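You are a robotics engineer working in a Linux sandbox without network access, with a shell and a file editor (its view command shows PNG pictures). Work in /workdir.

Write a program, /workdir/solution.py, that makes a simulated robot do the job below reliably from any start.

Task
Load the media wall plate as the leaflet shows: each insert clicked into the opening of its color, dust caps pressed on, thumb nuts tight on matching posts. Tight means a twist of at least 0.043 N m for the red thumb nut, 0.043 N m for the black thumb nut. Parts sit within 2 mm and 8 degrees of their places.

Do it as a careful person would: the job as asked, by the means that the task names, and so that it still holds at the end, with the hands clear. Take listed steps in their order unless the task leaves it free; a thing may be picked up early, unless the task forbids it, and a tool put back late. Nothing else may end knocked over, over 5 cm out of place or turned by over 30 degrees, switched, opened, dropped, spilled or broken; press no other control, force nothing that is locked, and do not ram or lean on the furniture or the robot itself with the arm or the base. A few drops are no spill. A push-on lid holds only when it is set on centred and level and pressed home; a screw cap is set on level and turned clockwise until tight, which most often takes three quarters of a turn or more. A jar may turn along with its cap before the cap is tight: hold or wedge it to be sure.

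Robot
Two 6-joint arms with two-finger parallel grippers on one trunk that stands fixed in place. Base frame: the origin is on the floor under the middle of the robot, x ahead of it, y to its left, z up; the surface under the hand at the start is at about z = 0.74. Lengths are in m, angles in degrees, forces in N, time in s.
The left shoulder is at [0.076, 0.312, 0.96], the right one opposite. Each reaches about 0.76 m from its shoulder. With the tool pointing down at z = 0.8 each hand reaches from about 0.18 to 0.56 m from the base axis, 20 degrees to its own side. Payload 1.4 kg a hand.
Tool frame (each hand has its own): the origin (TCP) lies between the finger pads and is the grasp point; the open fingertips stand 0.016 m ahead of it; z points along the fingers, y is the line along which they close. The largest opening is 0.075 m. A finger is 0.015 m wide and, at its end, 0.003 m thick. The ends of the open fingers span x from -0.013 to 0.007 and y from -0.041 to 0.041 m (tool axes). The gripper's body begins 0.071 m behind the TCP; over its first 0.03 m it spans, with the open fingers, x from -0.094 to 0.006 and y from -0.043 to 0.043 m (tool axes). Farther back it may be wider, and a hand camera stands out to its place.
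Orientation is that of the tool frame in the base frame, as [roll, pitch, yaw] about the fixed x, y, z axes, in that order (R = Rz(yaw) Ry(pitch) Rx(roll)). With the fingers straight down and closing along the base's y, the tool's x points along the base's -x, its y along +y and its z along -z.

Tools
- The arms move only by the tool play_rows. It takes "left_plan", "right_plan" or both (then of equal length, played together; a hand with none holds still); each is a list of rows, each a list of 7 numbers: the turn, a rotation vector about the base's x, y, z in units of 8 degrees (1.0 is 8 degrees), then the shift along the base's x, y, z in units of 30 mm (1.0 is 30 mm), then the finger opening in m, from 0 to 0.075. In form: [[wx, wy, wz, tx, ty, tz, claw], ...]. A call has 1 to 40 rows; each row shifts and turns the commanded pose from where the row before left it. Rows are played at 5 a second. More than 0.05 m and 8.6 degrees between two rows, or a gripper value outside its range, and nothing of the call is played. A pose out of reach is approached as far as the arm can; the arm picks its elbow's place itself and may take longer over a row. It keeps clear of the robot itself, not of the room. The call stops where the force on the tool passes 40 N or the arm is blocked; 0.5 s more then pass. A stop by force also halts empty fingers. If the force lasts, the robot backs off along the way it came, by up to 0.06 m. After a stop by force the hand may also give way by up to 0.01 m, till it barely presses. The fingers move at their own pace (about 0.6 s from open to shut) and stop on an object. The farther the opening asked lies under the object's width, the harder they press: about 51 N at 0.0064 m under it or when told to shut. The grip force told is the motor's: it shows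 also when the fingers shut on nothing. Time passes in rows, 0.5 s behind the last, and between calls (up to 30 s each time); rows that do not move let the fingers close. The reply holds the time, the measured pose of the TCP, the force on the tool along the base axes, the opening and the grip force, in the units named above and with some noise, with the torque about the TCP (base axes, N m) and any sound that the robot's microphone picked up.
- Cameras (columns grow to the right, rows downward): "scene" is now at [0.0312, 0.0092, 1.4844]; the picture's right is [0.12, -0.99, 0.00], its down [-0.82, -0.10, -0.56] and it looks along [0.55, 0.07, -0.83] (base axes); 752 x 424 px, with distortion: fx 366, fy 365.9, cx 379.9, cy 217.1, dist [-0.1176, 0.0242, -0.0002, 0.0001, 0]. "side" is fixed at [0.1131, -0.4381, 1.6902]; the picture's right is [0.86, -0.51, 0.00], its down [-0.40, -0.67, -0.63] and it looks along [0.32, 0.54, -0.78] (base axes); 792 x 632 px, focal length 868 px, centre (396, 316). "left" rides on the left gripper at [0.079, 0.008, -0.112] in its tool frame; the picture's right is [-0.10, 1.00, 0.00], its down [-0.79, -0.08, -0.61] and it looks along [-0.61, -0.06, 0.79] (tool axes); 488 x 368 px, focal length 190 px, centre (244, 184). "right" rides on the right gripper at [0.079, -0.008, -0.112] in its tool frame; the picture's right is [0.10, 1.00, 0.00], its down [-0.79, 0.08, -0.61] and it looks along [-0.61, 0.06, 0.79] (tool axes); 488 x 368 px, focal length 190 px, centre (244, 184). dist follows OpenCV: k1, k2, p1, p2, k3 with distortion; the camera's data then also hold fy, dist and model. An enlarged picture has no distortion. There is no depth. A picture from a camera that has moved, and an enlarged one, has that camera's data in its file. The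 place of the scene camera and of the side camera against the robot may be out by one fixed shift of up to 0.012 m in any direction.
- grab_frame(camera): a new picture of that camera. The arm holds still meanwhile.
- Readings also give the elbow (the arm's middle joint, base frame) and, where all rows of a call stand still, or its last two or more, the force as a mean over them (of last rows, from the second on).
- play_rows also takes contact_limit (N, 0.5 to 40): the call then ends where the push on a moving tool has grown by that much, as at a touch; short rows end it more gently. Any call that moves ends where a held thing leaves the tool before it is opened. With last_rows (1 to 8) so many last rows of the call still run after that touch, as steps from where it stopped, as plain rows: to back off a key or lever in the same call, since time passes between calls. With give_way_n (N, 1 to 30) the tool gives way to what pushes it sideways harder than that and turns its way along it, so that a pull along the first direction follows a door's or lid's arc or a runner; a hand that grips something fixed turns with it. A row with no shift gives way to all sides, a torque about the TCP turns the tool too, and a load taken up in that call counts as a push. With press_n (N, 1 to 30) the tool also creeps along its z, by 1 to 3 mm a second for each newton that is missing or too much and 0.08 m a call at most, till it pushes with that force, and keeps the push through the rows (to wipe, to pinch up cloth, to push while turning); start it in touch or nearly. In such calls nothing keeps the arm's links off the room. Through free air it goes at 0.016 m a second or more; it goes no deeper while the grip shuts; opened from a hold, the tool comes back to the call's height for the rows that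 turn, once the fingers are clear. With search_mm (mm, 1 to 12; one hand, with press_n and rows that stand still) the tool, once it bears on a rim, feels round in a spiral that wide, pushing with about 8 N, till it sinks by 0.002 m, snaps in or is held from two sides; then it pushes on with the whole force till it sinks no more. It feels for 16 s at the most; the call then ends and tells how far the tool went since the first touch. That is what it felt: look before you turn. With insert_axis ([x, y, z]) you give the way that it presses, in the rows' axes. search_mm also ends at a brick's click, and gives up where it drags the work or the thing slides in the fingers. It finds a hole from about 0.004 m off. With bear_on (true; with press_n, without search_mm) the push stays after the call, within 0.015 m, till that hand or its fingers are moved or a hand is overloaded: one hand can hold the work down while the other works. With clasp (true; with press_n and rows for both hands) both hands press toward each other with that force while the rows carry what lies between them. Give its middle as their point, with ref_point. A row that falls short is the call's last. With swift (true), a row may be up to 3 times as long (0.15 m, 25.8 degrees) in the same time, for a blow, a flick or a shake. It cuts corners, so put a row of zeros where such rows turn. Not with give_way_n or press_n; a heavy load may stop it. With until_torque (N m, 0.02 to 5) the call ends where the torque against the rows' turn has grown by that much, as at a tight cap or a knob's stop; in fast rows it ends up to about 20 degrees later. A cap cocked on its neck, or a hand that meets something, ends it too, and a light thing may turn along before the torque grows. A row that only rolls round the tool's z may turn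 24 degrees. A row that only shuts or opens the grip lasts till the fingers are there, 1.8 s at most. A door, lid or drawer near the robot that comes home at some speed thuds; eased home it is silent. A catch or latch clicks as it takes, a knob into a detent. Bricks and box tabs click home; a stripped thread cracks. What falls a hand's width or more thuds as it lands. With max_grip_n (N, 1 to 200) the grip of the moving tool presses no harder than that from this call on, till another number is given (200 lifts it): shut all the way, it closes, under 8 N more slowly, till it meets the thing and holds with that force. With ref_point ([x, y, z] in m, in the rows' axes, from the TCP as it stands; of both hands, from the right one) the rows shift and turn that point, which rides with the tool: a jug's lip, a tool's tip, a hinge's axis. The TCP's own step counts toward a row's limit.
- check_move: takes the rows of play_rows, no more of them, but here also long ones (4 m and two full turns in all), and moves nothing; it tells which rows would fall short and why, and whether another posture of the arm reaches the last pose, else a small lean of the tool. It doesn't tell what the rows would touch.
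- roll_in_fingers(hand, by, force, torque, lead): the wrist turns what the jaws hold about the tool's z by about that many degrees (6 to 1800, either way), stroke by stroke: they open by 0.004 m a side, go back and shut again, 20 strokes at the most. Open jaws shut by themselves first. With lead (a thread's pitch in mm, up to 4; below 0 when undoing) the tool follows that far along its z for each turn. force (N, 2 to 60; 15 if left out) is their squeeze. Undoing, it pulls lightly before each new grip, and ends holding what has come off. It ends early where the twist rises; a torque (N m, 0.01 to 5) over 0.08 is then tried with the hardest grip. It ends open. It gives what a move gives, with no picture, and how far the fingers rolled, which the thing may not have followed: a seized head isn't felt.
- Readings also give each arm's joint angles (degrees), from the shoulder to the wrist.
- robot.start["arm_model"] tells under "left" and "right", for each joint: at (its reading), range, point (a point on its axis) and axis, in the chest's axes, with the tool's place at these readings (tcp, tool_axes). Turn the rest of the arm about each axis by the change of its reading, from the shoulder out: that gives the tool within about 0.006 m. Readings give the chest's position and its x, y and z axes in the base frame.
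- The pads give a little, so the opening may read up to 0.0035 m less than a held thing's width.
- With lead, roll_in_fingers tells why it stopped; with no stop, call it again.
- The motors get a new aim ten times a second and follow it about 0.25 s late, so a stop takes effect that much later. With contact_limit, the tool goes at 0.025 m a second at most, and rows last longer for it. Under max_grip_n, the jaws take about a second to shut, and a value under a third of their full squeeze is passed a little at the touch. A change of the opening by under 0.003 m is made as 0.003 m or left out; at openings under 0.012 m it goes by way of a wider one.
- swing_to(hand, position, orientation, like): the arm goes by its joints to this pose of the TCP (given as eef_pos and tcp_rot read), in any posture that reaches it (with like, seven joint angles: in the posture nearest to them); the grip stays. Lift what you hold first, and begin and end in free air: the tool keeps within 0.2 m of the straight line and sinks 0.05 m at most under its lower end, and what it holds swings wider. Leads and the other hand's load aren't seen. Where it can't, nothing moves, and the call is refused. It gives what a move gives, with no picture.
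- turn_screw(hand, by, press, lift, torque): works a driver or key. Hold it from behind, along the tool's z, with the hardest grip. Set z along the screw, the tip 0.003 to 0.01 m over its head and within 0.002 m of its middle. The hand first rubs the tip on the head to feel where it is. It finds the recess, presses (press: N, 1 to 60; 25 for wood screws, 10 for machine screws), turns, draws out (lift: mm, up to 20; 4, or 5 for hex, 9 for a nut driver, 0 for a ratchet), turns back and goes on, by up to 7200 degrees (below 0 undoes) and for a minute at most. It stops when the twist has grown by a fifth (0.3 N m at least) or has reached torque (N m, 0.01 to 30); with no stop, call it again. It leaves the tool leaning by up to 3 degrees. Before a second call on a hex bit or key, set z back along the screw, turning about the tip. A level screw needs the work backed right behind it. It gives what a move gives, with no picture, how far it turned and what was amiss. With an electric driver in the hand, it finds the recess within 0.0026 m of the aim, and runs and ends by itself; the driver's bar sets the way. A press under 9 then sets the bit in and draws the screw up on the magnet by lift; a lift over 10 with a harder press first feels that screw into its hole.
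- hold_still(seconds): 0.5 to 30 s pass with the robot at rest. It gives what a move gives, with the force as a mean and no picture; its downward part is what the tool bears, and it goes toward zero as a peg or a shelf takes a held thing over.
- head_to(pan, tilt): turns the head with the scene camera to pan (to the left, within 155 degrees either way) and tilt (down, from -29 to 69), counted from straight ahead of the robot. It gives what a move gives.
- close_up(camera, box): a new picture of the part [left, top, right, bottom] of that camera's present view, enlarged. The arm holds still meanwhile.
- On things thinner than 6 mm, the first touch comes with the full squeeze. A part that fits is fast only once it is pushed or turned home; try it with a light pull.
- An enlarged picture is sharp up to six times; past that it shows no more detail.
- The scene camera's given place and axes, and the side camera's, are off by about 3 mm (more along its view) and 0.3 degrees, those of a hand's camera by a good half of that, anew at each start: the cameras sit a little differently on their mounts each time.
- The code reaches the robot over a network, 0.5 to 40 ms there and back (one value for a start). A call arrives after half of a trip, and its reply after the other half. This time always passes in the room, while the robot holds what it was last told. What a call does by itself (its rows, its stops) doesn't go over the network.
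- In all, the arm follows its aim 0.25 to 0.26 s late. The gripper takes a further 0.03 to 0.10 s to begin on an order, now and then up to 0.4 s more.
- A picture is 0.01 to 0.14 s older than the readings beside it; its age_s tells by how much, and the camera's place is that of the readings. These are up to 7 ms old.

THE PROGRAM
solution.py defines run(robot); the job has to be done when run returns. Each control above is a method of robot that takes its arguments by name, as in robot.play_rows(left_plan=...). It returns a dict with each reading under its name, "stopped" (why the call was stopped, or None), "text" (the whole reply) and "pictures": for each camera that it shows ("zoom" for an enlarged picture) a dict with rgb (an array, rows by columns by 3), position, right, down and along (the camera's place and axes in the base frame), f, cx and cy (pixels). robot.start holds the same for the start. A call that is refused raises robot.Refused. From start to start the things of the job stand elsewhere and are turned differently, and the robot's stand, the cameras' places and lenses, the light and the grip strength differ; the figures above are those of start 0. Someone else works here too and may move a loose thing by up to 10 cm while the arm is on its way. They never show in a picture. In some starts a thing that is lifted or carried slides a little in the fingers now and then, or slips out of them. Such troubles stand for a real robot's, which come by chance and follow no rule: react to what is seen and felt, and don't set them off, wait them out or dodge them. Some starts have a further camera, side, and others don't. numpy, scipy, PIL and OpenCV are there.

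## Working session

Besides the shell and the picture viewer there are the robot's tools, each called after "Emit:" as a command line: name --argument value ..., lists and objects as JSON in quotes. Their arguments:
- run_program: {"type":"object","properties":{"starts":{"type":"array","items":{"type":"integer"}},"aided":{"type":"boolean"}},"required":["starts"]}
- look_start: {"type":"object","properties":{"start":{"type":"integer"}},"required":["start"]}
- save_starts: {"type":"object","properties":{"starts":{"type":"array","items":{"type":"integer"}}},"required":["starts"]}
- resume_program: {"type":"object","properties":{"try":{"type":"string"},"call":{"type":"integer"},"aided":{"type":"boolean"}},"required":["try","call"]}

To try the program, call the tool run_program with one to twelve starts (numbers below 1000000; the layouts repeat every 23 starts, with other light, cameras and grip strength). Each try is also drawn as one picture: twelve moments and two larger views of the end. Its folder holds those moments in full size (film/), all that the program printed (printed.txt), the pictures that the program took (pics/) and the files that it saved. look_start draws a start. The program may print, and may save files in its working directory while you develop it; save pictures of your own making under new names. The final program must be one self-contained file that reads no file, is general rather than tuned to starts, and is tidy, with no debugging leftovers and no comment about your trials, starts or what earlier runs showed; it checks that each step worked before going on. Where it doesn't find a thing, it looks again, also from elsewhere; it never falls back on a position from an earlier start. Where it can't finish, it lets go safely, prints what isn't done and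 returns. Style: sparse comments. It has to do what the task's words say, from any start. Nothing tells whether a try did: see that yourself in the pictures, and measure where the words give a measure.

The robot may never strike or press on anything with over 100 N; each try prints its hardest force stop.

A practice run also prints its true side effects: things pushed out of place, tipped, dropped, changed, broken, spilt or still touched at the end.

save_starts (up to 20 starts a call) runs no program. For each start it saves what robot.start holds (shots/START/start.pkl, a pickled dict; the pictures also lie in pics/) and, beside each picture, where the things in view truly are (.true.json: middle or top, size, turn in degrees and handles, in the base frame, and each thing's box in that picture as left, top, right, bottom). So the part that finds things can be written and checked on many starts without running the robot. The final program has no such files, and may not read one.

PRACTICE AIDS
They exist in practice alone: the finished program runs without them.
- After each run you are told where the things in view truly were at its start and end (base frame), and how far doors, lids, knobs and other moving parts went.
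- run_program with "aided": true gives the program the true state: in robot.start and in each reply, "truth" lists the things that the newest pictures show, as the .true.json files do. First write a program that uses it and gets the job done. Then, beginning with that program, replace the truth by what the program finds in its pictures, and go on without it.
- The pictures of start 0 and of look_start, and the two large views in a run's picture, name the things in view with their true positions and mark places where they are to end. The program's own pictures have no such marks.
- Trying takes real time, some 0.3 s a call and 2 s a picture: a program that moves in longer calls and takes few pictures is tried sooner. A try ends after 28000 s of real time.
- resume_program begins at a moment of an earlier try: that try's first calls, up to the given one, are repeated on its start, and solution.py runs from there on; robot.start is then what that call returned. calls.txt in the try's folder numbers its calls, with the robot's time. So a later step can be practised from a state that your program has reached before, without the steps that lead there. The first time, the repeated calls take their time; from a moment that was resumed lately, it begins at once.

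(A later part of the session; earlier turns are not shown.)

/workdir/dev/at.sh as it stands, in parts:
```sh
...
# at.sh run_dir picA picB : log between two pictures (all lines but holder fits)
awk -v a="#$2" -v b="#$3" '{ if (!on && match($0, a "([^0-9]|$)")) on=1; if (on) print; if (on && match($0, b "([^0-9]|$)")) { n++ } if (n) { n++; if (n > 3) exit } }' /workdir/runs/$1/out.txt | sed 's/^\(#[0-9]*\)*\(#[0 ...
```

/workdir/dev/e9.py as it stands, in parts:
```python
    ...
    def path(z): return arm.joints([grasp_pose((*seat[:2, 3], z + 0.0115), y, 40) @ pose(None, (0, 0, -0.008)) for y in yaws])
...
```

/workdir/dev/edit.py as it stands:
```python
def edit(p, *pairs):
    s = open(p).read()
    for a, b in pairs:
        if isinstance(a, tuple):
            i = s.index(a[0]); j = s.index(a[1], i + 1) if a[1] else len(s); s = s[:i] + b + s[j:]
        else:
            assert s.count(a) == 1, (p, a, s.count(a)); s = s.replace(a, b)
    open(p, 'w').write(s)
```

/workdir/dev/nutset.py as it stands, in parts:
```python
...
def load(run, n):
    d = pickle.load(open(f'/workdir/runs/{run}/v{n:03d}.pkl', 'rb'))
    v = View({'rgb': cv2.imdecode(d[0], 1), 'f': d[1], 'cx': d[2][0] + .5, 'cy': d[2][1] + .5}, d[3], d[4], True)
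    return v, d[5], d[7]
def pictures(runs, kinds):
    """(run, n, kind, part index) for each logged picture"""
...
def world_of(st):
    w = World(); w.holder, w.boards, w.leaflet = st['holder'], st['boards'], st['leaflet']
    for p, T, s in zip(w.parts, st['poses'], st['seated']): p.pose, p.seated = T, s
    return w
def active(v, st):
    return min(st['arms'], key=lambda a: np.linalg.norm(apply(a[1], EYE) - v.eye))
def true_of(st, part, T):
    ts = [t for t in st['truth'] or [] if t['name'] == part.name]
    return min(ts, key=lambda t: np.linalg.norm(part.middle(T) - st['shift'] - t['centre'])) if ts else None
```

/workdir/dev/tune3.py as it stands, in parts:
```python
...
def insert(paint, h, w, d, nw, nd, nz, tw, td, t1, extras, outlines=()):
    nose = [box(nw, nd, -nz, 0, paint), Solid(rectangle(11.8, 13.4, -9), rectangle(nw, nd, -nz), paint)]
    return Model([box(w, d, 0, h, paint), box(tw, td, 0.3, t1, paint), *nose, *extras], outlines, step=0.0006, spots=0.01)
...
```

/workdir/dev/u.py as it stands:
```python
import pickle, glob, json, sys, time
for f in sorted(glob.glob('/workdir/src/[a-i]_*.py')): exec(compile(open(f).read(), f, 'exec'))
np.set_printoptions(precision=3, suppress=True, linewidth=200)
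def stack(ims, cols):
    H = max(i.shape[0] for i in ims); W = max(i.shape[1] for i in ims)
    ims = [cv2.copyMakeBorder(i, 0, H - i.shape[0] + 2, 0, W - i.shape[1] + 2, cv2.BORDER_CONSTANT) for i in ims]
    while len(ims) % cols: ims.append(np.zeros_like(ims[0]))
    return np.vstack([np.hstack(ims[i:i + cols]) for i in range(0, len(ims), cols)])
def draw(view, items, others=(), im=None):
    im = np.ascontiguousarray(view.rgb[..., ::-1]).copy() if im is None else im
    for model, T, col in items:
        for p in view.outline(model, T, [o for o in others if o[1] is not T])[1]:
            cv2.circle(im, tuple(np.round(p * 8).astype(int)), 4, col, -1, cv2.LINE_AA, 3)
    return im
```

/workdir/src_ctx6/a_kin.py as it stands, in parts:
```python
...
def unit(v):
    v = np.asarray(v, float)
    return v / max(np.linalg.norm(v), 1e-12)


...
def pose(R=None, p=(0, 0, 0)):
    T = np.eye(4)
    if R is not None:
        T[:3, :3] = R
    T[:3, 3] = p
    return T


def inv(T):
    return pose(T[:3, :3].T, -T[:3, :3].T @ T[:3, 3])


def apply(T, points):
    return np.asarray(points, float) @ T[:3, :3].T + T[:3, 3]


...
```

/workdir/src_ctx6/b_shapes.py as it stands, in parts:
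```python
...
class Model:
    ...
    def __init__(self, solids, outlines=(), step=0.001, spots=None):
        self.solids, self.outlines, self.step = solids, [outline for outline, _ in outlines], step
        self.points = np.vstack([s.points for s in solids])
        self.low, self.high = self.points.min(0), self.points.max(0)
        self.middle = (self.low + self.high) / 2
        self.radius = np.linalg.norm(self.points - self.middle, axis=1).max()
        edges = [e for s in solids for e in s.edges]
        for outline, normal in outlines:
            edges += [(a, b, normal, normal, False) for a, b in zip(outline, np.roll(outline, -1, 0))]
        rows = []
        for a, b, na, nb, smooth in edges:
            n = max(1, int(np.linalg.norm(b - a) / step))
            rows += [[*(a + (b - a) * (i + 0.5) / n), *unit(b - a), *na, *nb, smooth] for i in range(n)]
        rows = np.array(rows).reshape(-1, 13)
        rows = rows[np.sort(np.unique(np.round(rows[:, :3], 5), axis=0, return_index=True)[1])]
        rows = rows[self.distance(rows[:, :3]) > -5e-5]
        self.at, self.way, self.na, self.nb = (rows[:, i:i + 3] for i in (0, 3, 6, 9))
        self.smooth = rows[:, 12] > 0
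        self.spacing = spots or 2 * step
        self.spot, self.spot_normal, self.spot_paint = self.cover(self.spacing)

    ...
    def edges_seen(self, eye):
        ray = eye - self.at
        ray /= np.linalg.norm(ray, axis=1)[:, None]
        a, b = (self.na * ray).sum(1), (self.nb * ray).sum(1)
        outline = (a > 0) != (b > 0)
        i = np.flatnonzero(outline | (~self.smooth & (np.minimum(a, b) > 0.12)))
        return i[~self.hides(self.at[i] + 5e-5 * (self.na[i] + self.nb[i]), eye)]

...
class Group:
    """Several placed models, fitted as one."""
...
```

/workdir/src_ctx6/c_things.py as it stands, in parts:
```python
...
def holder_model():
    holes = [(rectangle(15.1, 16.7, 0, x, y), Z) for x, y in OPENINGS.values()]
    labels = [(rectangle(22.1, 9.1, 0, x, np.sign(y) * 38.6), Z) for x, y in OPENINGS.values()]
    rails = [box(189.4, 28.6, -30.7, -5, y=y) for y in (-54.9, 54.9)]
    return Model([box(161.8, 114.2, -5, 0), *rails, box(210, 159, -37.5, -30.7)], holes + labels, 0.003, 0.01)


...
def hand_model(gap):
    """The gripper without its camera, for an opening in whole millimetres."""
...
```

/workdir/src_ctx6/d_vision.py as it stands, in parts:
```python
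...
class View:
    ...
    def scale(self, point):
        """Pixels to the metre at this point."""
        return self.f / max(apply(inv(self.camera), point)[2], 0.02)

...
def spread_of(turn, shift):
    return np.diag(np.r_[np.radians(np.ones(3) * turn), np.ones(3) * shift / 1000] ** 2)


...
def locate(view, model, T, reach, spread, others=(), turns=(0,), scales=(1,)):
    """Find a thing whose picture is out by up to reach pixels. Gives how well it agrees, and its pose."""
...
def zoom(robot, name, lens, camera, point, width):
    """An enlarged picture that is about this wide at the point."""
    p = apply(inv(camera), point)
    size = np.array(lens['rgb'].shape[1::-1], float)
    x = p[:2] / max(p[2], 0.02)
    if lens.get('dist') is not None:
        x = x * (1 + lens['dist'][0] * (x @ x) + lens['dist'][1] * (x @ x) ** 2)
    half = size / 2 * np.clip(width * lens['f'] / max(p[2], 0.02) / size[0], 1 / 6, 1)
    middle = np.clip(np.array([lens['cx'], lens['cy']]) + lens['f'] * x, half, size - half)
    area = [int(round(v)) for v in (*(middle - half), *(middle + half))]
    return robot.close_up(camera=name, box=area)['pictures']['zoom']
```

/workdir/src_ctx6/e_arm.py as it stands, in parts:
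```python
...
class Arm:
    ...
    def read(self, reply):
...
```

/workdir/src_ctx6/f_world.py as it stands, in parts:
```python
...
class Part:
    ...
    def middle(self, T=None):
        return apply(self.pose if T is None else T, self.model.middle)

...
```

```bash
cd /workdir && grep -ho "heard.*" runs/022_*/out.txt | sort | uniq -c; ls runs/022_start8 | grep -v '^v[0-9]'; for s in 0 1 2 4 5 6 7 8 9 10 11; do echo "== $s"; grep -E "stroke 30|   nut " runs/022_start$s/out.txt | sed 's/^#[0-9]*//' | awk '{ if ($1=="nut") {n=split($0,a,"true"); printf "[nut %s true%s] ", $2, a[2]} else printf "%s(g%s) ", $3, $7}' | sed 's/tilt [0-9]*//g' | rev | cut -c1-330 | rev; echo; done
```

```text
     44 heard: snap
      1 heard: snap stopped in row 6 (left hand): the force on the tool passed its limit at 40 N (the readings are from after the stop); the commanded pose is now the mea
calls.txt
film
film.png
out.txt
pics
printed.txt
solution.py
== 0

== 1

== 2

== 4

== 5

== 6

== 7

== 8

== 9

== 10

== 11
bash: rev: command not found
bash: rev: command not found
bash: rev: command not found
bash: rev: command not found
bash: rev: command not found
bash: rev: command not found
bash: rev: command not found
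bash: rev: command not found
bash: rev: command not found
bash: rev: command not found
bash: rev: command not found
bash: rev: command not found
bash: rev: command not found
bash: rev: command not found
bash: rev: command not found
bash: rev: command not found
bash: rev: command not found
bash: rev: command not found
bash: rev: command not found
bash: rev: command not found
bash: rev: command not found
bash: rev: command not found
```

```bash
cd /workdir && cat > dev/nutlog.py <<'E'
import sys,glob,re
for d in sorted(glob.glob(f'runs/{sys.argv[1]}_start*'),key=lambda s:int(s.split('start')[1])):
    o=[]
    for l in open(d+'/out.txt'):
        l=re.sub(r'^(#\d+)+','',l).split()
        if not l: continue
        if l[0]=='stroke' and (len(sys.argv)>2 or float(l[1])>20): o.append(l[2]+('' if float(l[6])>12 else '!'))
        elif l[0]=='nut':
            s=' '.join(l); m=re.findall(r'\[([^\]]*)\]',s); o.append('[%s: %s/%s]'%(l[1],m[0].split()[-1],m[1].split()[-1] if len(m)>1 else '?'))
        elif l[0]=='strokes': o.append('|')
    print(d.split('_')[-1],' '.join(o)[-600:])
E
python3 dev/nutlog.py 022
```

```text
start0 | [78: 6.4/6.1] [-2: 5.2/5.1] | [82: 5./5.1] [18: 5./4.1] [92: 2.7/3.1] | [84: 2.4/2.1] [1: -0.4/1.1] | [96: 1.1/1.1] 0.02 0.01 0.17 0.18 [70: 1.3/0.1] None! [94: 0.3/0.1]
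start1 | [91: 6.2/6.1] [80: 5.2/5.1] [17: 5.7/4.1] [71: 3.4/3.1] [33: 2.8/1.1] [32: 1./0.1] 0.09 0.08 0.06 None! [82: 0.4/0.1] None!
start2 | [79: 6.2/6.1] [-4: 0.2/5.1] | [99: 5.1/5.1] [20: 1.5/4.1] 0.02 0.03 0.03 0.01 [14: 4./3.1] | [86: 4.7/3.1] | [83: 2.3/2.1] [95: 0.8/1.1] 0.04 0.11 None!
start3 | [76: 6.2/6.1] [80: 4.9/5.1] [15: 0./4.1] | [89: 3.7/4.1] [11: -0.2/3.1] | [92: 2.5/3.1] | [44: 0.5/2.1] 0.11 0.02 0.07 0.06 [14: 0.2/0.1] | [91: 0.5/0.1] 0.2 None! [77: 0.2/0.1]
start4 | [86: 7.2/6.1] [26: 6.9/5.1] [82: 4.2/4.1] [16: -0.3/3.1] 0.05 0.02 0.05 None [20: 1.5/2.1] 0.07 0.02 0.03 0.07 [26: 0.5/0.1] 0.12 0.08 0.1 0.1 [30: -0.2/0.1] 0.11 0.09 0.09 0.11 [79: 0.9/0.1] 0.07 0.1 0.12 0.1 [24: -0.2/0.1] 0.14 0.13 [32: 1.6/0.1]
start5 | [100: 6.8/6.1] [33: 5.9/5.1] [86: 3.5/4.1] [14: -0.1/3.1] | [97: 2.3/3.1] [88: 1.2/1.1] 0.04 0.03 0.07 None! [95: 0./0.1] None! [92: 0./0.1]
start6 | [67: 6.4/6.1] [68: 5.3/5.1] [24: 5.5/4.1] [51: 3.1/3.1] [71: 6.9/2.1] | [69: 1.9/2.1] 0.05 0.02 0.0 0.07 [12: -0./1.1] | [81: -0./1.1] 0.06 None! None! [58: -0.5/0.1]
start7 
start8 | [86: 6.5/6.1] [8: 3.9/5.1] | [84: 5.4/5.1] [-6: 4./4.1] | [84: 4./4.1] [0: 1.2/3.1] | [80: 2.8/3.1] [1: 1.2/1.1] | [71: 1.6/1.1] 0.03 0.04 0.07 0.07 [1: 0.3/0.1] | [79: 0.2/0.1] 0.09 0.15 0.02 0.03 [1: 0.3/0.1]
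start9 | [96: 6.2/6.1] [43: 6.2/5.1] [29: 5.6/4.1] [19: -0.1/3.1] 0.06 0.1 0.01 0.05 [9: -0.8/1.1] | [96: 1.4/1.1] 0.08 0.02 0.05 0.21 [10: -0.2/0.1] | [96: 0.2/0.1] None! None! [96: -0.1/0.1]
start10 | [99: 6.2/6.1] [85: 5.8/6.1] [86: 5.7/6.1] [82: 6./6.1] [100: 5.5/6.1] | [95: 5.9/6.1] [41: 6.2/5.1] [90: 3.7/3.1]
start11 | [95: 6.1/6.1] [8: 6./5.1] | [100: 4.8/5.1] [54: 5./4.1] [82: 3.1/3.1] [83: 2./1.1] 0.02 0.05 0.11 0.24 [61: 1.6/0.1] 0.24 [47: 2.4/0.1] [25: 0.8/0.1] 0.27 0.27 [58: 1.8/0.1] 0.3 [29: -0.3/0.1]
```

```bash
cd /workdir && grep -n -A32 "strokes" runs/022_start10/out.txt | cut -c1-150 | head -60; grep -n -B12 -m1 "strokes" runs/022_start10/out.txt | cut -c1-170
```

```text
391:   strokes right 85/25/0 -25/25/0
392-   holder 0.62 [ 0.4 -0.1  0.2 -1.3  1.4  0.3]
393-#183   holder 0.57 [-0.1  0.3 -0.4  1.6 -2.9 -0.1]
394-#184   nut 99 [ 0.2  0.1 -0.1 -0.4 -0.2  6.2] true [-0.5  0.   6.1] tilt 0
395-#185   stroke 10 0.01 lever 0.01 gap 14.8 [-3.6 -2.6  0.9] [-0.   0.4 -0.5  2.3  0.2  0.7] 966
396-      > stopped in row 6 (right hand): the held thing left the tool; the commanded pose is now the measured one
397-   stroke 10 None lever 0.00 gap 14.4 [-2.7 -0.9 -0.4] [-35.6   0.2 -75.2   4.6   2.6   1.8] 978
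398-   stroke 18 0.04 lever 0.02 gap 14.8 [-4.  -2.9  2.9] [-0.4  0.7 -0.9  0.9  0.1 -5.4] 995
399-   stroke 18 0.43 lever -0.00 gap 19.3 [-0.1 -1.2  1.3] [-1.9 -0.7 -1.4  4.8  1.6 17.7] 1011
400-   holder 0.56 [-0.   0.2  0.1 -0.3 -0.3 -0. ]
401-#186   nut 85 [-0.2  0.   0.  -0.5  0.9  5.8] true [-0.5  0.   6.1] tilt 0
402-#187   stroke 18 0.59 lever -0.01 gap 19.3 [-1.7 -2.6  0. ] [-2.1 -1.  -1.6  4.9  1.6 17.1] 1026
403-   stroke 18 0.59 lever -0.00 gap 19.3 [-0.2 -2.6  0.7] [-2.3 -0.9 -2.   5.3  1.6 17.2] 1042
404-   stroke 18 0.62 lever -0.00 gap 19.1 [-0.8 -1.7 -0.5] [-2.3 -1.  -2.   4.9  1.5 17.4] 1058
405-   stroke 18 0.57 lever -0.01 gap 19.1 [-0.3 -2.2 -0.2] [-2.3 -1.  -1.9  4.5  1.4 17.3] 1073
406-   holder 0.55 [-0.  -0.  -0.2 -0.  -0.  -0. ]
407-#188   nut 86 [-0.1  0.1 -0.  -0.4  0.3  5.7] true [-0.5  0.   6.1] tilt 0
408-#189   stroke 18 0.49 lever -0.01 gap 19.3 [-1.  -2.1  0.1] [-2.  -1.1 -0.9  4.5  1.6 17.4] 1089
409-   stroke 18 0.54 lever -0.00 gap 19.6 [-0.2 -2.1  3.2] [-2.1 -1.2 -1.3  5.6  1.6 17.1] 1105
410-   stroke 18 0.58 lever 0.02 gap 20.9 [-3.  -1.6  0.8] [-1.2  0.4 -3.2 14.  -2.  14. ] 1120
411-   stroke 18 0.57 lever -0.00 gap 19.4 [-1.6 -1.9  0.9] [-2.1 -0.8 -1.7  5.3  1.3 17. ] 1136
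412-   holder 0.55 [ 0.   0.   0.  -0.1  0.2  0.2]
413-#190   nut 82 [-0.4 -0.  -0.  -0.6  1.2  6. ] true [-0.4 -1.   6.1] tilt 0
414-#191   stroke 18 0.58 lever -0.00 gap 19.3 [ 0.1 -0.7 -0.3] [-2.5 -1.  -1.8  5.2  1.7 17.5] 1152
415-   stroke 18 0.44 lever -0.01 gap 19.1 [-1.4 -2.2  0.6] [-2.2 -1.2 -0.9  4.2  1.3 17.3] 1168
416-   stroke 18 0.5 lever -0.00 gap 19.8 [ 0.7 -0.8  0.9] [-2.  -0.8 -1.6  6.   1.5 16.4] 1184
417-      > stopped in row 12 (right hand): the held thing left the tool; the commanded pose is now the measured one
418-   stroke 18 None lever -0.01 gap 15.1 [-1.8 -0.2  4.1] [-24.3   2.8 -52.6  20.5 -12.7  10. ] 1197
419-   holder 0.59 [-0.1 -0.1  0.3 -1.5  2.5 -0.2]
420-#192   nut 100 [ 0.3  0.2 -0.1 -0.1 -0.7  5.5] true [-0.4 -1.   6.1] tilt 0
421-#193   TROUBLE it does not run on its thread
422-black thumb nut 1212
423-survey holder [550.9  37.  780. ] boards [ 540.  -201.5] [522.1 258.2] leaflet True
--
428:   strokes right 85/25/0 -25/25/0
429-   holder 0.64 [ 0.4  0.1  0.2 -0.9  1.3  0.7]
430-#197   holder 0.59 [-0.1 -0.  -0.4  1.2 -3.1 -0.8]
431-#198   nut 95 [ 0.1  0.1 -0.1 -0.2 -0.   5.9] true [-0.3 -0.8  6.1] tilt 0
432-#199   stroke 10 0.06 lever 0.03 gap 14.9 [-4.6 -2.5  0.8] [-0.2  1.1 -0.5  5.3  0.3 -2. ] 1263
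433-      > stopped in row 7 (right hand): the held thing left the tool; the commanded pose is now the measured one
434-   stroke 10 None lever 0.00 gap 15.1 [-1.5  0.   0.5] [-35.8   0.3 -75.    4.6   3.1   1.1] 1276
435-   stroke 18 0.03 lever 0.00 gap 14.0 [-3.7 -1.7  0. ] [ 0.   0.3 -0.1  0.1  0.5  0.5] 1294
436-   stroke 18 0.07 lever 0.01 gap 14.9 [-4.2 -2.2  0.4] [-0.4  0.3 -0.2 -0.4  0.3 -3.1] 1309
437-   holder 0.6 [-0.1  0.1  0.3 -0.7  0.1  0.2]
438-#200   nut 41 [-0.4  0.1 -0.   0.1  1.2  6.2] true [-0.3 -0.8  5.1] tilt 0
439-#201   stroke 18 0.02 lever 0.01 gap 14.2 [-2.8 -0.9  0.4] [-0.5  0.8 -0.4  4.5  0.8  1.8] 1326
440-   stroke 18 0.06 lever 0.00 gap 14.9 [-3.2 -2.2 -0.4] [-0.3  0.4 -0.5  1.3  0.6  2. ] 1341
441-   stroke 18 0.0 lever 0.00 gap 14.0 [-2.3 -1.2  1.6] [-0.4  0.3  0.1 -0.2  0.7 -2.8] 1357
442-   stroke 18 0.0 lever 0.01 gap 14.9 [-3.4 -2.5  2. ] [-0.7  0.2 -0.3 -1.3  0.6 -4.2] 1372
443-   holder 0.57 [-0.   0.1  0.   0.2 -0.3  0.2]
444-#202   nut 90 [-0.2 -0.2  0.  -0.5  1.1  3.7] true [-0.3 -0.8  3.1] tilt 0
445-#203   stroke 18 0.56 lever -0.00 gap 19.3 [-0.2 -1.3  0.3] [-2.4 -0.8 -1.5  4.7  2.  17.2] 1388
446-Traceback (most recent call last):
447-  File "solution.py", line 1894, in run
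448-    try: _run(robot)
449-         ~~~~^^^^^^^
450-  File "solution.py", line 1832, in run
451-    job.mount(part)
452-    ~~~~~~~~~^^^^^^
453-  File "solution.py", line 1814, in mount
379-#176   over seat [ 0.2  0.2 -0.8  1.5 -0.2  6.6] [ 0.  -0.6  0.7] true [-0.5 -0.   6.1] tilt 0
380-black thumb nut 894
381-   register 0 0.67 [-0.  -0.2  0.   0.2 -0.8  2.4]
382-#177   register 1 0.79 [ 0.3 -0.1  0.3  1.3  0.3  0.1]
383-#178#179   inspect [21, 19, 0, 0, 0] 8 [ -9.7 -90.5  -9.7  84.4  82.3 -52.4] err [ -34.9 -110.2  -60. ] tilt 90/0
384-   TROUBLE it is not where it was seen
385-black thumb nut 918
386-survey holder [551.3  37.1 780. ] boards [ 540.  -201.5] [522.1 258.2] leaflet True
387-   register 0 0.65 [-0.2  0.  -0.3 -0.4 -2.3  2. ]
388-#180   register 1 0.65 [-0.   0.  -0.  -1.2 -0.7  0.2]
389-#181#182   inspect [51, 50, 7, 7, 5] 51 [ 0.9 -1.   0.9  2.   1.1 -0.8] err [ 0.8 -2.3 -1. ] tilt 2/0
390-   odds 19
391:   strokes right 85/25/0 -25/25/0
```

```bash
cd /workdir && ls runs/022_start3/pics | head -8; ls runs/022_start3/pics | wc -l; cat runs/022_start3/pics/$(ls runs/022_start3/pics | grep json | sed -n 40p) | head -c 700; du -sh runs; df -h /workdir | tail -1; cat dev/t_mouth.py; cat dev/t_accept.py; cat dev/nutset.py
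```

```text
000_left.json
000_left.png
000_right.json
000_right.png
000_scene.json
000_scene.png
000_side.json
000_side.png
486
{"position": [0.4425, 0.0611, 0.8708], "right": [0.086, 0.9959, 0.027], "down": [0.3741, -0.0573, 0.9256], "along": [0.9234, -0.0696, -0.3775], "f": 400.5, "cx": 248.2, "cy": 286.0, "age_s": 0.04}7.4G	runs
/dev/vda        252G  9.2G   72G  12% /
exec(open('/workdir/dev/nutset.py').read())
P = leaflet_parts(); which = sys.argv[1]; rows = []
def load2(run, n):
    d = pickle.load(open(f'/workdir/runs/{run}/v{n:03d}.pkl', 'rb'))
    return View({'rgb': cv2.imdecode(d[0], 1), 'f': d[1], 'cx': d[2][0] + .5, 'cy': d[2][1] + .5}, d[3], d[4], True), d[5]
for run, n, kind, i in itertools.chain(pictures('022', ('inspect',)), pictures('019', ('inspect',))):
    if (i >= 8) != (which == 'nut') or i < 6: continue
    v, Ts = load2(run, n); part = P[i]
    if not Ts: continue
    T = Ts[0]; facing = -T[:3, 2] @ unit(v.eye - part.middle(T))
    if facing < 0: T, facing = T @ part.flip, -facing
    if facing < 0.3: continue
    ring = circle(6.7, 0) if part.is_nut else rectangle(14.2, 19.2, 0)
    mouth = Wire([np.vstack([ring, ring[:1]])], 2 if part.is_nut else 10)
    H = fit([v], mouth, T, spread_of(0.5, 0.7), (), 6)
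    a = v.agreement(mouth, H)
    k = v.scale(T[:3, 3]) / 4500
    rows.append((a, facing, run, n, cv2.resize(cv2.getRectSubPix((255 * (v.rgb[..., ::-1] / 255) ** .7).astype(np.uint8), (int(140 * k), int(140 * k)), tuple(map(float, v.project(part.middle(T))))), (96, 96), interpolation=cv2.INTER_AREA)))
rows.sort(key=lambda r: r[0]); rows = rows[::int(np.ceil(len(rows) / 120))]
for r in rows: cv2.putText(r[4], '%.2f f%.1f' % r[:2], (1, 10), 0, .38, (0, 255, 255), 1)
cv2.imwrite('/tmp/m.png', stack([r[4] for r in rows], 15)); print(len(rows))
exec(open('/workdir/dev/nutset.py').read())
P = leaflet_parts(); res = {}
for pat in sys.argv[1:]:
  for run, n, kind, i in pictures(pat, ('inspect',)):
    d = pickle.load(open(f'/workdir/runs/{run}/v{n:03d}.pkl', 'rb')); part = P[i]
    if not d[5]: continue
    v = View({'rgb': cv2.imdecode(d[0], 1), 'f': d[1], 'cx': d[2][0] + .5, 'cy': d[2][1] + .5}, d[3], d[4], True); T = d[5][0]
    if len(d) > 7:
        w = world_of(d[7]); others = w.others(w.parts[i]); t = true_of(d[7], part, T)
        ok = t is not None and np.linalg.norm(part.middle(T) - d[7]['shift'] - t['centre']) < .005
    else:
        m = re.search(r'#%d   inspect .*' % n, open(f'/workdir/runs/{run}/out.txt').read()).group(0); others = []
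        e = re.search(r'err \[(.*?)\]', m); ok = bool(e) and np.linalg.norm(np.array(e.group(1).split(), float)) < 5
    f = v.crop(part.middle(T), .11, 4500)
    m = f.matches(part.model, T, others, 1.3); ev = f.evidence(part.model, T, others)
    res.setdefault((part.name[-9:], ok), []).append((m.sum() / max(len(m), 25), ev, (m - .25).sum()))
for k in sorted(res):
    r = sorted(res[k], reverse=not k[1]); print(k, len(r), 'median %.2f/%d' % tuple(np.median(r, 0)[:2]), ' '.join('%.2f/%d' % x[:2] for x in r[:9]))
exec(open('/workdir/dev/u.py').read())
import re, os
def load(run, n):
    d = pickle.load(open(f'/workdir/runs/{run}/v{n:03d}.pkl', 'rb'))
    v = View({'rgb': cv2.imdecode(d[0], 1), 'f': d[1], 'cx': d[2][0] + .5, 'cy': d[2][1] + .5}, d[3], d[4], True)
    return v, d[5], d[7]
def pictures(runs, kinds):
    """(run, n, kind, part index) for each logged picture"""
    names = [p.name for p in leaflet_parts()]
    for d in sorted(glob.glob(f'/workdir/runs/{runs}*'), key=lambda d: (d[:17], int(d.split('start')[1].split('_')[0]))):
        name = None; files = {int(f[1:4]): f[5:-4] for f in os.listdir(d) if re.match(r'v\d\d\d_', f)}
        for l in open(d + '/out.txt'):
            m = re.match(r'^(#\d+)+', l)
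            if m:
                for n in map(int, m.group(0)[1:].split('#')):
                    if name and files.get(n) in kinds: yield os.path.basename(d), n, files[n], names.index(name)
                l = l[m.end():]
            m = re.match(r'^((?:\w+ ){2,3})(\d+)$', l)
            if m and m.group(1).strip() in names: name = m.group(1).strip()
def world_of(st):
    w = World(); w.holder, w.boards, w.leaflet = st['holder'], st['boards'], st['leaflet']
    for p, T, s in zip(w.parts, st['poses'], st['seated']): p.pose, p.seated = T, s
    return w
def active(v, st):
    return min(st['arms'], key=lambda a: np.linalg.norm(apply(a[1], EYE) - v.eye))
def true_of(st, part, T):
    ts = [t for t in st['truth'] or [] if t['name'] == part.name]
    return min(ts, key=lambda t: np.linalg.norm(part.middle(T) - st['shift'] - t['centre'])) if ts else None
```

```bash
cd /workdir && export OMP_NUM_THREADS=1 && cat > /tmp/creep.py <<'E'
exec(open('/workdir/dev/nutset.py').read())
import json
out={}
for run in ('022_start3','022_start8','022_start10','022_start5'):
    calls=[l.split() for l in open(f'/workdir/runs/{run}/calls.txt') if l[0].isdigit()]
    js=sorted(glob.glob(f'/workdir/runs/{run}/pics/*zoom.json'),key=lambda f:int(os.path.basename(f).split('_')[0]))
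    cu=[i for i,c in enumerate(calls) if c[3]=='close_up']
    print(len(js),len(cu),[os.path.basename(j) for j in js[:3]])
    for k in range(1,min(len(js),len(cu))):
        if cu[k]==cu[k-1]+1:
            a,b=json.load(open(js[k-1])),json.load(open(js[k]))
            if a['position'][2]<1.3 and b['position'][2]<1.3: out.setdefault(0,[]).append((1000*np.linalg.norm(np.subtract(a['position'],b['position'])),float(calls[cu[k]][1])-float(calls[cu[k-1]][1])))
r=np.array(out[0]); print(len(r),np.percentile(r[:,0],[50,75,85,90,95,98,100]),np.median(r[:,1]))
E
python3 /tmp/creep.py
```

```text
231 231 ['012_zoom.json', '013_zoom.json', '014_zoom.json']
255 255 ['012_zoom.json', '013_zoom.json', '014_zoom.json']
243 243 ['012_zoom.json', '013_zoom.json', '014_zoom.json']
205 205 ['012_zoom.json', '013_zoom.json', '014_zoom.json']
255 [0.1   0.173 0.3   0.496 0.818 1.549 1.921] 0.30000000000001137
```

```bash
cd /workdir && export OMP_NUM_THREADS=1 && python3 - <<'E'
import pickle,glob
for f in ['runs/007_start0/log.pkl','runs/008_start3/log.pkl']:
    L=pickle.load(open(f,'rb'))
    for e in L:
        if 'close_up' in str(e[0]) or 'close_up' in str(e[1])[:30]:
            print([type(x) for x in e]); 
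            for x in e:
                if isinstance(x,dict): print({k:(v if k not in('pictures','truth','rgb') else '..') for k,v in x.items()}.__repr__()[:900])
            break
E
cat dev/base0.py | head -40; python3 dev/t_accept.py 022
```

```text
[<class 'str'>, <class 'str'>, <class 'dict'>, <class 'dict'>, <class 'dict'>]
{'camera': 'scene', 'box': [290, 159, 415, 230]}
{'stopped': None, 'text': '5.87 times; it has an f, cx and cy of its own', '5.87 times; it has an f, cx and cy of its own': '', 'truth': '..', 'pictures': '..'}
{'left': array([[-0.99989643, -0.01402097,  0.00324611,  0.2401    ],
       [-0.0139621 ,  0.99974938,  0.01749943,  0.4814    ],
       [-0.00349065,  0.0174523 , -0.9998416 ,  1.0215    ],
       [ 0.        ,  0.        ,  0.        ,  1.        ]]), 'right': array([[-0.99937563,  0.01192723, -0.03325805,  0.2743    ],
       [ 0.01221028,  0.99989083, -0.00832084, -0.4391    ],
       [ 0.03315518, -0.00872174, -0.99941216,  0.9857    ],
       [ 0.        ,  0.        ,  0.        ,  1.        ]])}
[<class 'str'>, <class 'str'>, <class 'dict'>, <class 'dict'>, <class 'dict'>]
{'camera': 'left', 'box': [191, 94, 353, 216]}
{'stopped': None, 'text': '3.01 times; it has an f, cx and cy of its own', '3.01 times; it has an f, cx and cy of its own': '', 'truth': '..', 'pictures': '..'}
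{'left': array([[-0.34810477,  0.93510982,  0.06627737,  0.4683    ],
       [ 0.92123253,  0.35432052, -0.16058514,  0.1086    ],
       [-0.17364818,  0.00515642, -0.98479425,  0.9465    ],
       [ 0.        ,  0.        ,  0.        ,  1.        ]]), 'right': array([[-0.99986445,  0.01400768, -0.00865246,  0.2611    ],
       [ 0.01396165,  0.99988818,  0.00535729, -0.4654    ],
       [ 0.00872654,  0.00523576, -0.99994822,  0.9647    ],
       [ 0.        ,  0.        ,  0.        ,  1.        ]]), 'cam': array([[ 0.96459783,  0.16082889,  0.2090098 ,  0.44108856],
       [ 0.26272906, -0.65484488, -0.70862658,  0.20157905],
       [ 0.02290137,  0.73845261, -0.67391637,  1.04478913],
       [ 0.        ,  0.        ,  0.        ,  1.        ]]), 'tool': array([[-0.34810477,  0.93510982,  0.06627737,  0.4683    ],
       [ 0.92123253,  0.35432052, -0.16058514,  0.1086    ],
       
import pickle
np.set_printoptions(precision=4, suppress=True, linewidth=200)
class Bot:
    def __init__(s, robot):
        s.r = robot; s.last = robot.start; s.log = []
        s.claw = {h: robot.start[h + '_finger_gap'] for h in HANDS}
    def T(s, h):
        return pose(Rotation.from_euler('xyz', s.last[h + '_tcp_rot'], degrees=True).as_matrix(), s.last[h + '_eef_pos'])
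    def call(s, name, tag='', **k):
        r = getattr(s.r, name)(**k)
        if 'left_eef_pos' in r: s.last = r
        s.log.append((name, tag, k, r, {h: s.T(h) for h in HANDS}))
        return r
    def rows(s, A, B, claw, step=0.03, turn=8):
        n = max(1, int(np.ceil(max(np.linalg.norm(B[:3, 3] - A[:3, 3]) / step, angle(B @ inv(A)) / turn))))
        w = np.degrees(rotvec(B[:3, :3] @ A[:3, :3].T)) / 8 / n
        return [list(map(float, [*w, *((B[:3, 3] - A[:3, 3]) / 0.03 / n), claw]))] * n
    def rel(s, h, d, w=(0, 0, 0), n=1, still=0, **k):
        row = list(map(float, [*(np.array(w) / 8 / n), *(np.array(d) / 0.03 / n), s.claw[h]]))
        return s.call('play_rows', **{h + '_plan': [row] * n + [[0.] * 6 + [s.claw[h]]] * still}, **k)
    def go(s, h, T, **k):
        return s.call('play_rows', **{h + '_plan': s.rows(s.T(h), T, s.claw[h])}, **k)
    def swing(s, h, T):
        q = solve_arm(h, T)[0]
        return s.call('swing_to', hand=h, position=T[:3, 3].tolist(), orientation=Rotation.from_matrix(T[:3, :3]).as_euler('xyz', degrees=True).tolist(), like=[float(v) for v in (q[0], q[1], 0, *q[2:])])
    def grip(s, h, c, **k):
        s.claw[h] = c
        return s.rel(h, (0, 0, 0), **k)
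    def project(s, p, pts):
        d = np.asarray(pts, float) - p['position']
        x, y = d @ p['right'] / (d @ p['along']), d @ p['down'] / (d @ p['along'])
        if p.get('dist') is not None:
            k = p['dist']; r2 = x * x + y * y; g = 1 + k[0] * r2 + k[1] * r2 * r2
            x, y = x * g, y * g
        return np.stack([p['cx'] + p['f'] * x, p['cy'] + p.get('fy', p['f']) * y], -1)
    def zoom(s, cam, pic, point, times, tag=''):
        u, v = s.project(pic, point)
        H, W = pic['rgb'].shape[:2]
        w, h = W / times / 2, H / times / 2
        u = np.clip(u, w, W - w); v = np.clip(v, h, H - h)
('aker post', np.True_) 31 median 0.62/145 0.53/89 0.54/119 0.56/180 0.56/115 0.56/138 0.56/188 0.57/156 0.57/165 0.57/188
('data jack', np.True_) 13 median 0.70/150 0.66/120 0.67/147 0.67/135 0.68/152 0.69/140 0.69/140 0.70/156 0.70/164 0.71/157
('dust cap', np.True_) 14 median 0.63/146 0.50/130 0.52/147 0.53/146 0.57/145 0.58/122 0.62/143 0.63/180 0.64/153 0.64/133
('thumb nut', np.False_) 9 median 0.41/7 0.66/90 0.64/75 0.53/65 0.47/7 0.41/62 0.10/-12 0.00/0 0.00/0 0.00/0
('thumb nut', np.True_) 64 median 0.64/84 0.45/69 0.51/77 0.52/65 0.53/87 0.54/70 0.55/94 0.56/93 0.56/63 0.57/98
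('x coupler', np.False_) 9 median 0.25/22 0.64/209 0.63/174 0.26/23 0.26/33 0.25/17 0.22/22 0.21/18 0.19/4 0.07/-71
('x coupler', np.True_) 36 median 0.61/143 0.53/84 0.53/166 0.55/128 0.55/134 0.56/131 0.56/85 0.56/119 0.56/120 0.57/98
```

```bash
cd /workdir && export OMP_NUM_THREADS=1 && python3 - <<'E'
import sys; sys.path.insert(0,'dev')
from edit import edit
edit('src/b_shapes.py',
("        self.smooth = rows[:, 12] > 0\n", "        self.smooth = rows[:, 12] > 0\n        self.grazing = np.where((self.radius > 0.05) & (self.na != self.nb).any(1), 0.03, 0.12)\n"),
("(np.minimum(a, b) > 0.12)", "(np.minimum(a, b) > self.grazing)"))
E
cat > dev/t_edge.py <<'E'
exec(open('/workdir/dev/nutset.py').read())
rows=[]
pics=list(pictures(sys.argv[1],('holder','sight')))
for (run,n,kind,i),(r2,n2,k2,i2) in zip(pics,pics[1:]):
    if kind!='holder' or k2!='sight' or n2!=n+1 or r2!=run or i>5: continue
    v,Ts,st=load(run,n); v2,T2,st2=load(run,n2); w=world_of(st); part=w.parts[i]
    a=active(v,st)
    if a[3] is None: continue
    t=true_of(st2,part,T2[0])
    if t is None: continue
    seat=w.seat(part); elev=np.degrees(np.arcsin(unit(v.eye-seat[:3,3])[2]))
    if elev>float(sys.argv[2]): continue
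    origin=Ts[0]; 
    # holder as it was seen: origin is near the seat
    H=pose(origin[:3,:3]@w.holder[:3,:3], [0,0,0]); 
    others=[(hand_model(round(1000*a[2])),a[1]),(part.model,T2[0])]
    true_rel=np.array(t['centre'])+st['shift']-seat[:3,3]
    res=[]
    for g in (0.12,0.03):
        w.holder_model.grazing=np.where((w.holder_model.na!=w.holder_model.nb).any(1),g,0.12)
        o=pose(None,seat[:3,3]); grp=Group([(w.holder_model,w.holder)]+[(p.model,p.pose) for p in w.parts if p.seated],o)
        sc,seen=locate(v,grp,o,0.012*v.scale(o[:3,3]),spread_of(.7,2),others)
        for _ in range(2): sc,seen=locate(v,grp,seen,0.005*v.scale(o[:3,3]),spread_of(.7,2),others)
        rel=apply(inv(seen),part.middle(T2[0])); f=unit((seat[:3,3]-v.eye)*[1,1,0])
        res+=[sc,1000*(true_rel-rel)@f,1000*(true_rel-rel)@np.cross(Z,f)]
    rows.append(res); print(run,n,part.name,'elev %.0f'%elev,'%.2f %.1f %.1f | %.2f %.1f %.1f'%tuple(res))
r=np.array(rows); print(r.mean(0),r.std(0))
E
python3 dev/t_edge.py 022 12 | awk 'NR%3==0 || /\[/' | tail -50
```

```text
022_start7 57 white coax coupler elev 6 0.55 3.3 0.7 | 0.55 3.3 0.7
022_start7 68 white coax coupler elev 4 0.60 3.4 0.6 | 0.60 4.3 0.9
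022_start7 79 white coax coupler elev 4 0.59 3.9 0.8 | 0.60 4.7 1.1
022_start7 85 white coax coupler elev 5 0.58 4.9 1.0 | 0.58 4.9 1.0
022_start7 93 white coax coupler elev 3 0.51 2.2 1.3 | 0.60 3.4 1.7
022_start7 105 white coax coupler elev 7 0.54 1.9 0.9 | 0.54 1.9 0.9
022_start7 113 white coax coupler elev 3 0.50 2.7 0.9 | 0.57 3.9 1.4
022_start7 119 white coax coupler elev 3 0.48 1.6 1.0 | 0.60 3.3 1.5
022_start7 126 white coax coupler elev 3 0.60 3.2 1.1 | 0.62 3.6 1.3
022_start7 132 white coax coupler elev 2 0.53 3.5 1.0 | 0.49 3.5 1.0
022_start7 143 white coax coupler elev 2 0.56 3.4 1.1 | 0.59 1.6 0.5
022_start7 149 white coax coupler elev 3 0.50 1.6 0.9 | 0.59 2.9 1.4
022_start7 157 white coax coupler elev 4 0.58 3.5 1.8 | 0.58 3.5 1.8
022_start7 164 white coax coupler elev 3 0.49 1.6 0.7 | 0.60 3.3 1.3
022_start7 176 white coax coupler elev 5 0.54 2.4 1.3 | 0.54 2.4 1.3
022_start7 184 white coax coupler elev 3 0.47 2.3 0.5 | 0.60 4.0 1.0
022_start7 190 white coax coupler elev 5 0.55 4.8 1.6 | 0.55 4.8 1.6
022_start7 196 white coax coupler elev 3 0.47 2.2 1.0 | 0.59 4.1 1.6
022_start7 202 white coax coupler elev 6 0.56 3.5 1.4 | 0.56 3.5 1.4
022_start7 213 white coax coupler elev 4 0.57 3.0 0.6 | 0.59 3.7 0.8
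022_start7 219 white coax coupler elev 3 0.53 3.4 0.6 | 0.60 3.9 0.8
022_start7 230 white coax coupler elev 3 0.58 3.5 1.0 | 0.60 4.0 1.2
022_start7 242 white coax coupler elev 8 0.55 2.1 0.2 | 0.55 2.1 0.2
022_start7 251 white coax coupler elev 4 0.60 3.1 0.6 | 0.61 3.8 0.9
022_start7 257 white coax coupler elev 6 0.56 1.5 0.6 | 0.56 1.5 0.6
022_start7 264 white coax coupler elev 5 0.57 2.1 0.7 | 0.57 2.1 0.7
022_start7 270 white coax coupler elev 2 0.58 1.6 -0.3 | 0.53 1.6 -0.3
022_start8 50 white coax coupler elev 5 0.52 3.6 1.1 | 0.52 3.6 1.1
022_start8 56 white coax coupler elev 4 0.60 3.4 1.3 | 0.61 4.2 1.5
022_start8 63 white coax coupler elev 3 0.59 3.3 0.8 | 0.60 4.1 1.0
022_start8 69 white coax coupler elev 5 0.59 2.8 0.9 | 0.59 2.8 0.9
022_start9 31 white coax coupler elev 12 0.63 0.3 -0.4 | 0.63 0.3 -0.4
022_start9 37 white coax coupler elev 7 0.67 1.3 0.5 | 0.67 1.3 0.5
022_start9 43 white coax coupler elev 6 0.66 2.0 -0.1 | 0.66 2.0 -0.1
022_start9 49 white coax coupler elev 6 0.65 1.6 -0.2 | 0.65 1.6 -0.2
022_start9 55 white coax coupler elev 7 0.67 1.9 0.2 | 0.67 1.9 0.2
022_start9 61 white coax coupler elev 7 0.66 1.0 -0.1 | 0.66 1.0 -0.1
022_start9 67 white coax coupler elev 7 0.65 1.1 -0.2 | 0.65 1.1 -0.2
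022_start9 75 white coax coupler elev 6 0.67 2.3 0.1 | 0.67 2.3 0.1
022_start9 81 white coax coupler elev 5 0.68 2.4 -0.1 | 0.68 2.4 -0.1
022_start9 93 white coax coupler elev 11 0.64 0.2 -0.3 | 0.64 0.2 -0.3
022_start9 99 white coax coupler elev 7 0.67 1.3 -0.3 | 0.67 1.3 -0.3
022_start9 106 white coax coupler elev 5 0.70 2.0 0.1 | 0.70 2.0 0.2
022_start9 112 white coax coupler elev 9 0.64 1.8 -0.6 | 0.64 1.8 -0.6
022_start9 119 white coax coupler elev 5 0.70 3.8 -0.1 | 0.70 3.9 -0.1
022_start10 38 white coax coupler elev 8 0.62 1.0 1.0 | 0.62 1.0 1.0
022_start10 47 white coax coupler elev 5 0.56 1.9 0.5 | 0.56 1.9 0.5
022_start10 74 black speaker post elev 8 0.59 0.1 0.3 | 0.59 0.1 0.3
022_start10 81 black speaker post elev 4 0.60 0.4 -0.0 | 0.61 0.6 -0.1
[0.58  1.904 0.407 0.59  2.157 0.48 ] [0.051 1.543 0.652 0.046 1.647 0.692]
```

```bash
cd /workdir && export OMP_NUM_THREADS=1 && grep -n "grazing" src/b_shapes.py && timeout 560 python3 dev/t_edge.py 022 90 > /tmp/edge.txt; python3 - <<'E'
import re,numpy as np,collections
d=collections.defaultdict(list)
for l in open('/tmp/edge.txt'):
    m=re.match(r'022_start(\d+) (\d+) (.*) elev (-?\d+) (\S+) (\S+) (\S+) \| (\S+) (\S+) (\S+)',l)
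    if m: d[int(m[1]),m[3][:10],int(m[4])>12].append([float(m[i]) for i in (4,6,7,9)])
for k in sorted(d):
    r=np.array(d[k]); print(k,len(r),'elev %.0f fwd %.1f sd %.1f side %.1f | new %.1f'%(r[:,0].mean(),np.median(r[:,1]),r[:,1].std(),np.median(r[:,2]),np.median(r[:,3])))
E
```

```text
82:        self.grazing = np.where((self.radius > 0.05) & (self.na != self.nb).any(1), 0.03, 0.12)
114:        i = np.flatnonzero(outline | (~self.smooth & (np.minimum(a, b) > self.grazing)))
(0, 'black spea', False) 6 elev 8 fwd 1.5 sd 1.8 side 0.1 | new 1.5
(0, 'black spea', True) 2 elev 23 fwd 0.0 sd 0.6 side 0.2 | new 0.0
(0, 'blue data ', True) 5 elev 34 fwd -0.6 sd 0.3 side 0.2 | new -0.6
(0, 'white coax', False) 5 elev 8 fwd 0.6 sd 0.4 side 0.4 | new 0.6
(0, 'white coax', True) 1 elev 23 fwd -1.4 sd 0.0 side -0.1 | new -1.4
(1, 'black spea', True) 8 elev 34 fwd -1.1 sd 0.3 side 0.3 | new -1.1
(1, 'blue data ', True) 5 elev 23 fwd -1.1 sd 0.4 side 0.5 | new -1.1
(2, 'black spea', False) 7 elev 7 fwd 1.2 sd 2.1 side -0.1 | new 1.2
(2, 'black spea', True) 1 elev 35 fwd 0.1 sd 0.0 side -0.7 | new 0.1
(2, 'blue data ', True) 5 elev 31 fwd -0.1 sd 0.3 side -0.5 | new -0.1
(2, 'white coax', False) 14 elev 6 fwd 2.7 sd 0.8 side -0.2 | new 2.7
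(2, 'white coax', True) 1 elev 23 fwd -1.3 sd 0.0 side -0.3 | new -1.3
(3, 'black spea', False) 5 elev 8 fwd 1.0 sd 0.4 side -0.6 | new 1.0
(3, 'black spea', True) 3 elev 19 fwd 0.3 sd 0.4 side -0.2 | new 0.3
(3, 'blue data ', True) 5 elev 36 fwd -1.0 sd 0.2 side 0.2 | new -1.0
(3, 'white coax', False) 11 elev 6 fwd -1.0 sd 0.9 side -0.9 | new 0.1
(3, 'white coax', True) 1 elev 22 fwd -0.8 sd 0.0 side 0.0 | new -0.8
(4, 'black spea', False) 6 elev 6 fwd 1.0 sd 0.7 side 0.6 | new 1.2
(4, 'black spea', True) 1 elev 44 fwd 0.7 sd 0.0 side 0.0 | new 0.7
(4, 'blue data ', True) 5 elev 25 fwd -0.3 sd 0.3 side 0.4 | new -0.3
(4, 'white coax', False) 5 elev 7 fwd 1.9 sd 0.2 side -0.1 | new 2.0
(4, 'white coax', True) 3 elev 17 fwd 1.2 sd 0.9 side 0.1 | new 1.2
(5, 'black spea', False) 18 elev 6 fwd -0.6 sd 1.9 side 0.0 | new -0.8
(5, 'black spea', True) 1 elev 44 fwd -0.2 sd 0.0 side -0.3 | new -0.2
(5, 'blue data ', True) 5 elev 31 fwd 0.1 sd 0.5 side -0.6 | new 0.1
(5, 'white coax', True) 7 elev 74 fwd -0.3 sd 0.3 side -0.2 | new -0.3
(6, 'black spea', True) 7 elev 75 fwd 0.4 sd 0.5 side -0.2 | new 0.4
(6, 'blue data ', True) 4 elev 33 fwd -0.5 sd 0.2 side -0.3 | new -0.5
(6, 'white coax', False) 6 elev 9 fwd 1.4 sd 1.5 side 0.8 | new 1.4
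(6, 'white coax', True) 1 elev 34 fwd -0.6 sd 0.0 side 0.3 | new -0.6
(7, 'blue data ', True) 5 elev 46 fwd 0.8 sd 0.6 side 0.6 | new 0.8
(7, 'white coax', False) 90 elev 4 fwd 2.9 sd 1.1 side 0.9 | new 3.4
(7, 'white coax', True) 1 elev 33 fwd 0.0 sd 0.0 side 0.2 | new 0.0
(8, 'black spea', True) 7 elev 25 fwd 0.4 sd 0.4 side 0.5 | new 0.4
(8, 'blue data ', True) 9 elev 36 fwd -0.1 sd 0.2 side 0.6 | new -0.1
(8, 'white coax', False) 14 elev 4 fwd 3.2 sd 1.0 side 1.1 | new 3.5
(8, 'white coax', True) 1 elev 24 fwd -0.7 sd 0.0 side 0.8 | new -0.7
(9, 'black spea', True) 8 elev 75 fwd -0.1 sd 0.3 side -0.1 | new -0.1
(9, 'blue data ', True) 5 elev 41 fwd -0.6 sd 0.5 side -0.5 | new -0.6
(9, 'white coax', False) 40 elev 7 fwd 1.6 sd 0.8 side -0.1 | new 1.8
(9, 'white coax', True) 1 elev 33 fwd -0.1 sd 0.0 side 0.1 | new -0.1
(10, 'black spea', False) 6 elev 6 fwd 0.3 sd 0.9 side 0.4 | new 0.4
(10, 'black spea', True) 1 elev 32 fwd 0.4 sd 0.0 side 0.5 | new 0.4
(10, 'blue data ', True) 4 elev 36 fwd -0.1 sd 0.3 side 0.5 | new -0.1
(10, 'white coax', False) 7 elev 8 fwd 1.0 sd 0.6 side 0.6 | new 1.0
(10, 'white coax', True) 1 elev 23 fwd -1.3 sd 0.0 side 0.6 | new -1.3
(11, 'black spea', True) 5 elev 74 fwd 0.2 sd 0.4 side -0.8 | new 0.2
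(11, 'blue data ', True) 5 elev 25 fwd -0.6 sd 0.5 side -0.6 | new -0.6
(11, 'white coax', True) 8 elev 75 fwd 0.1 sd 0.5 side -0.6 | new 0.1
```

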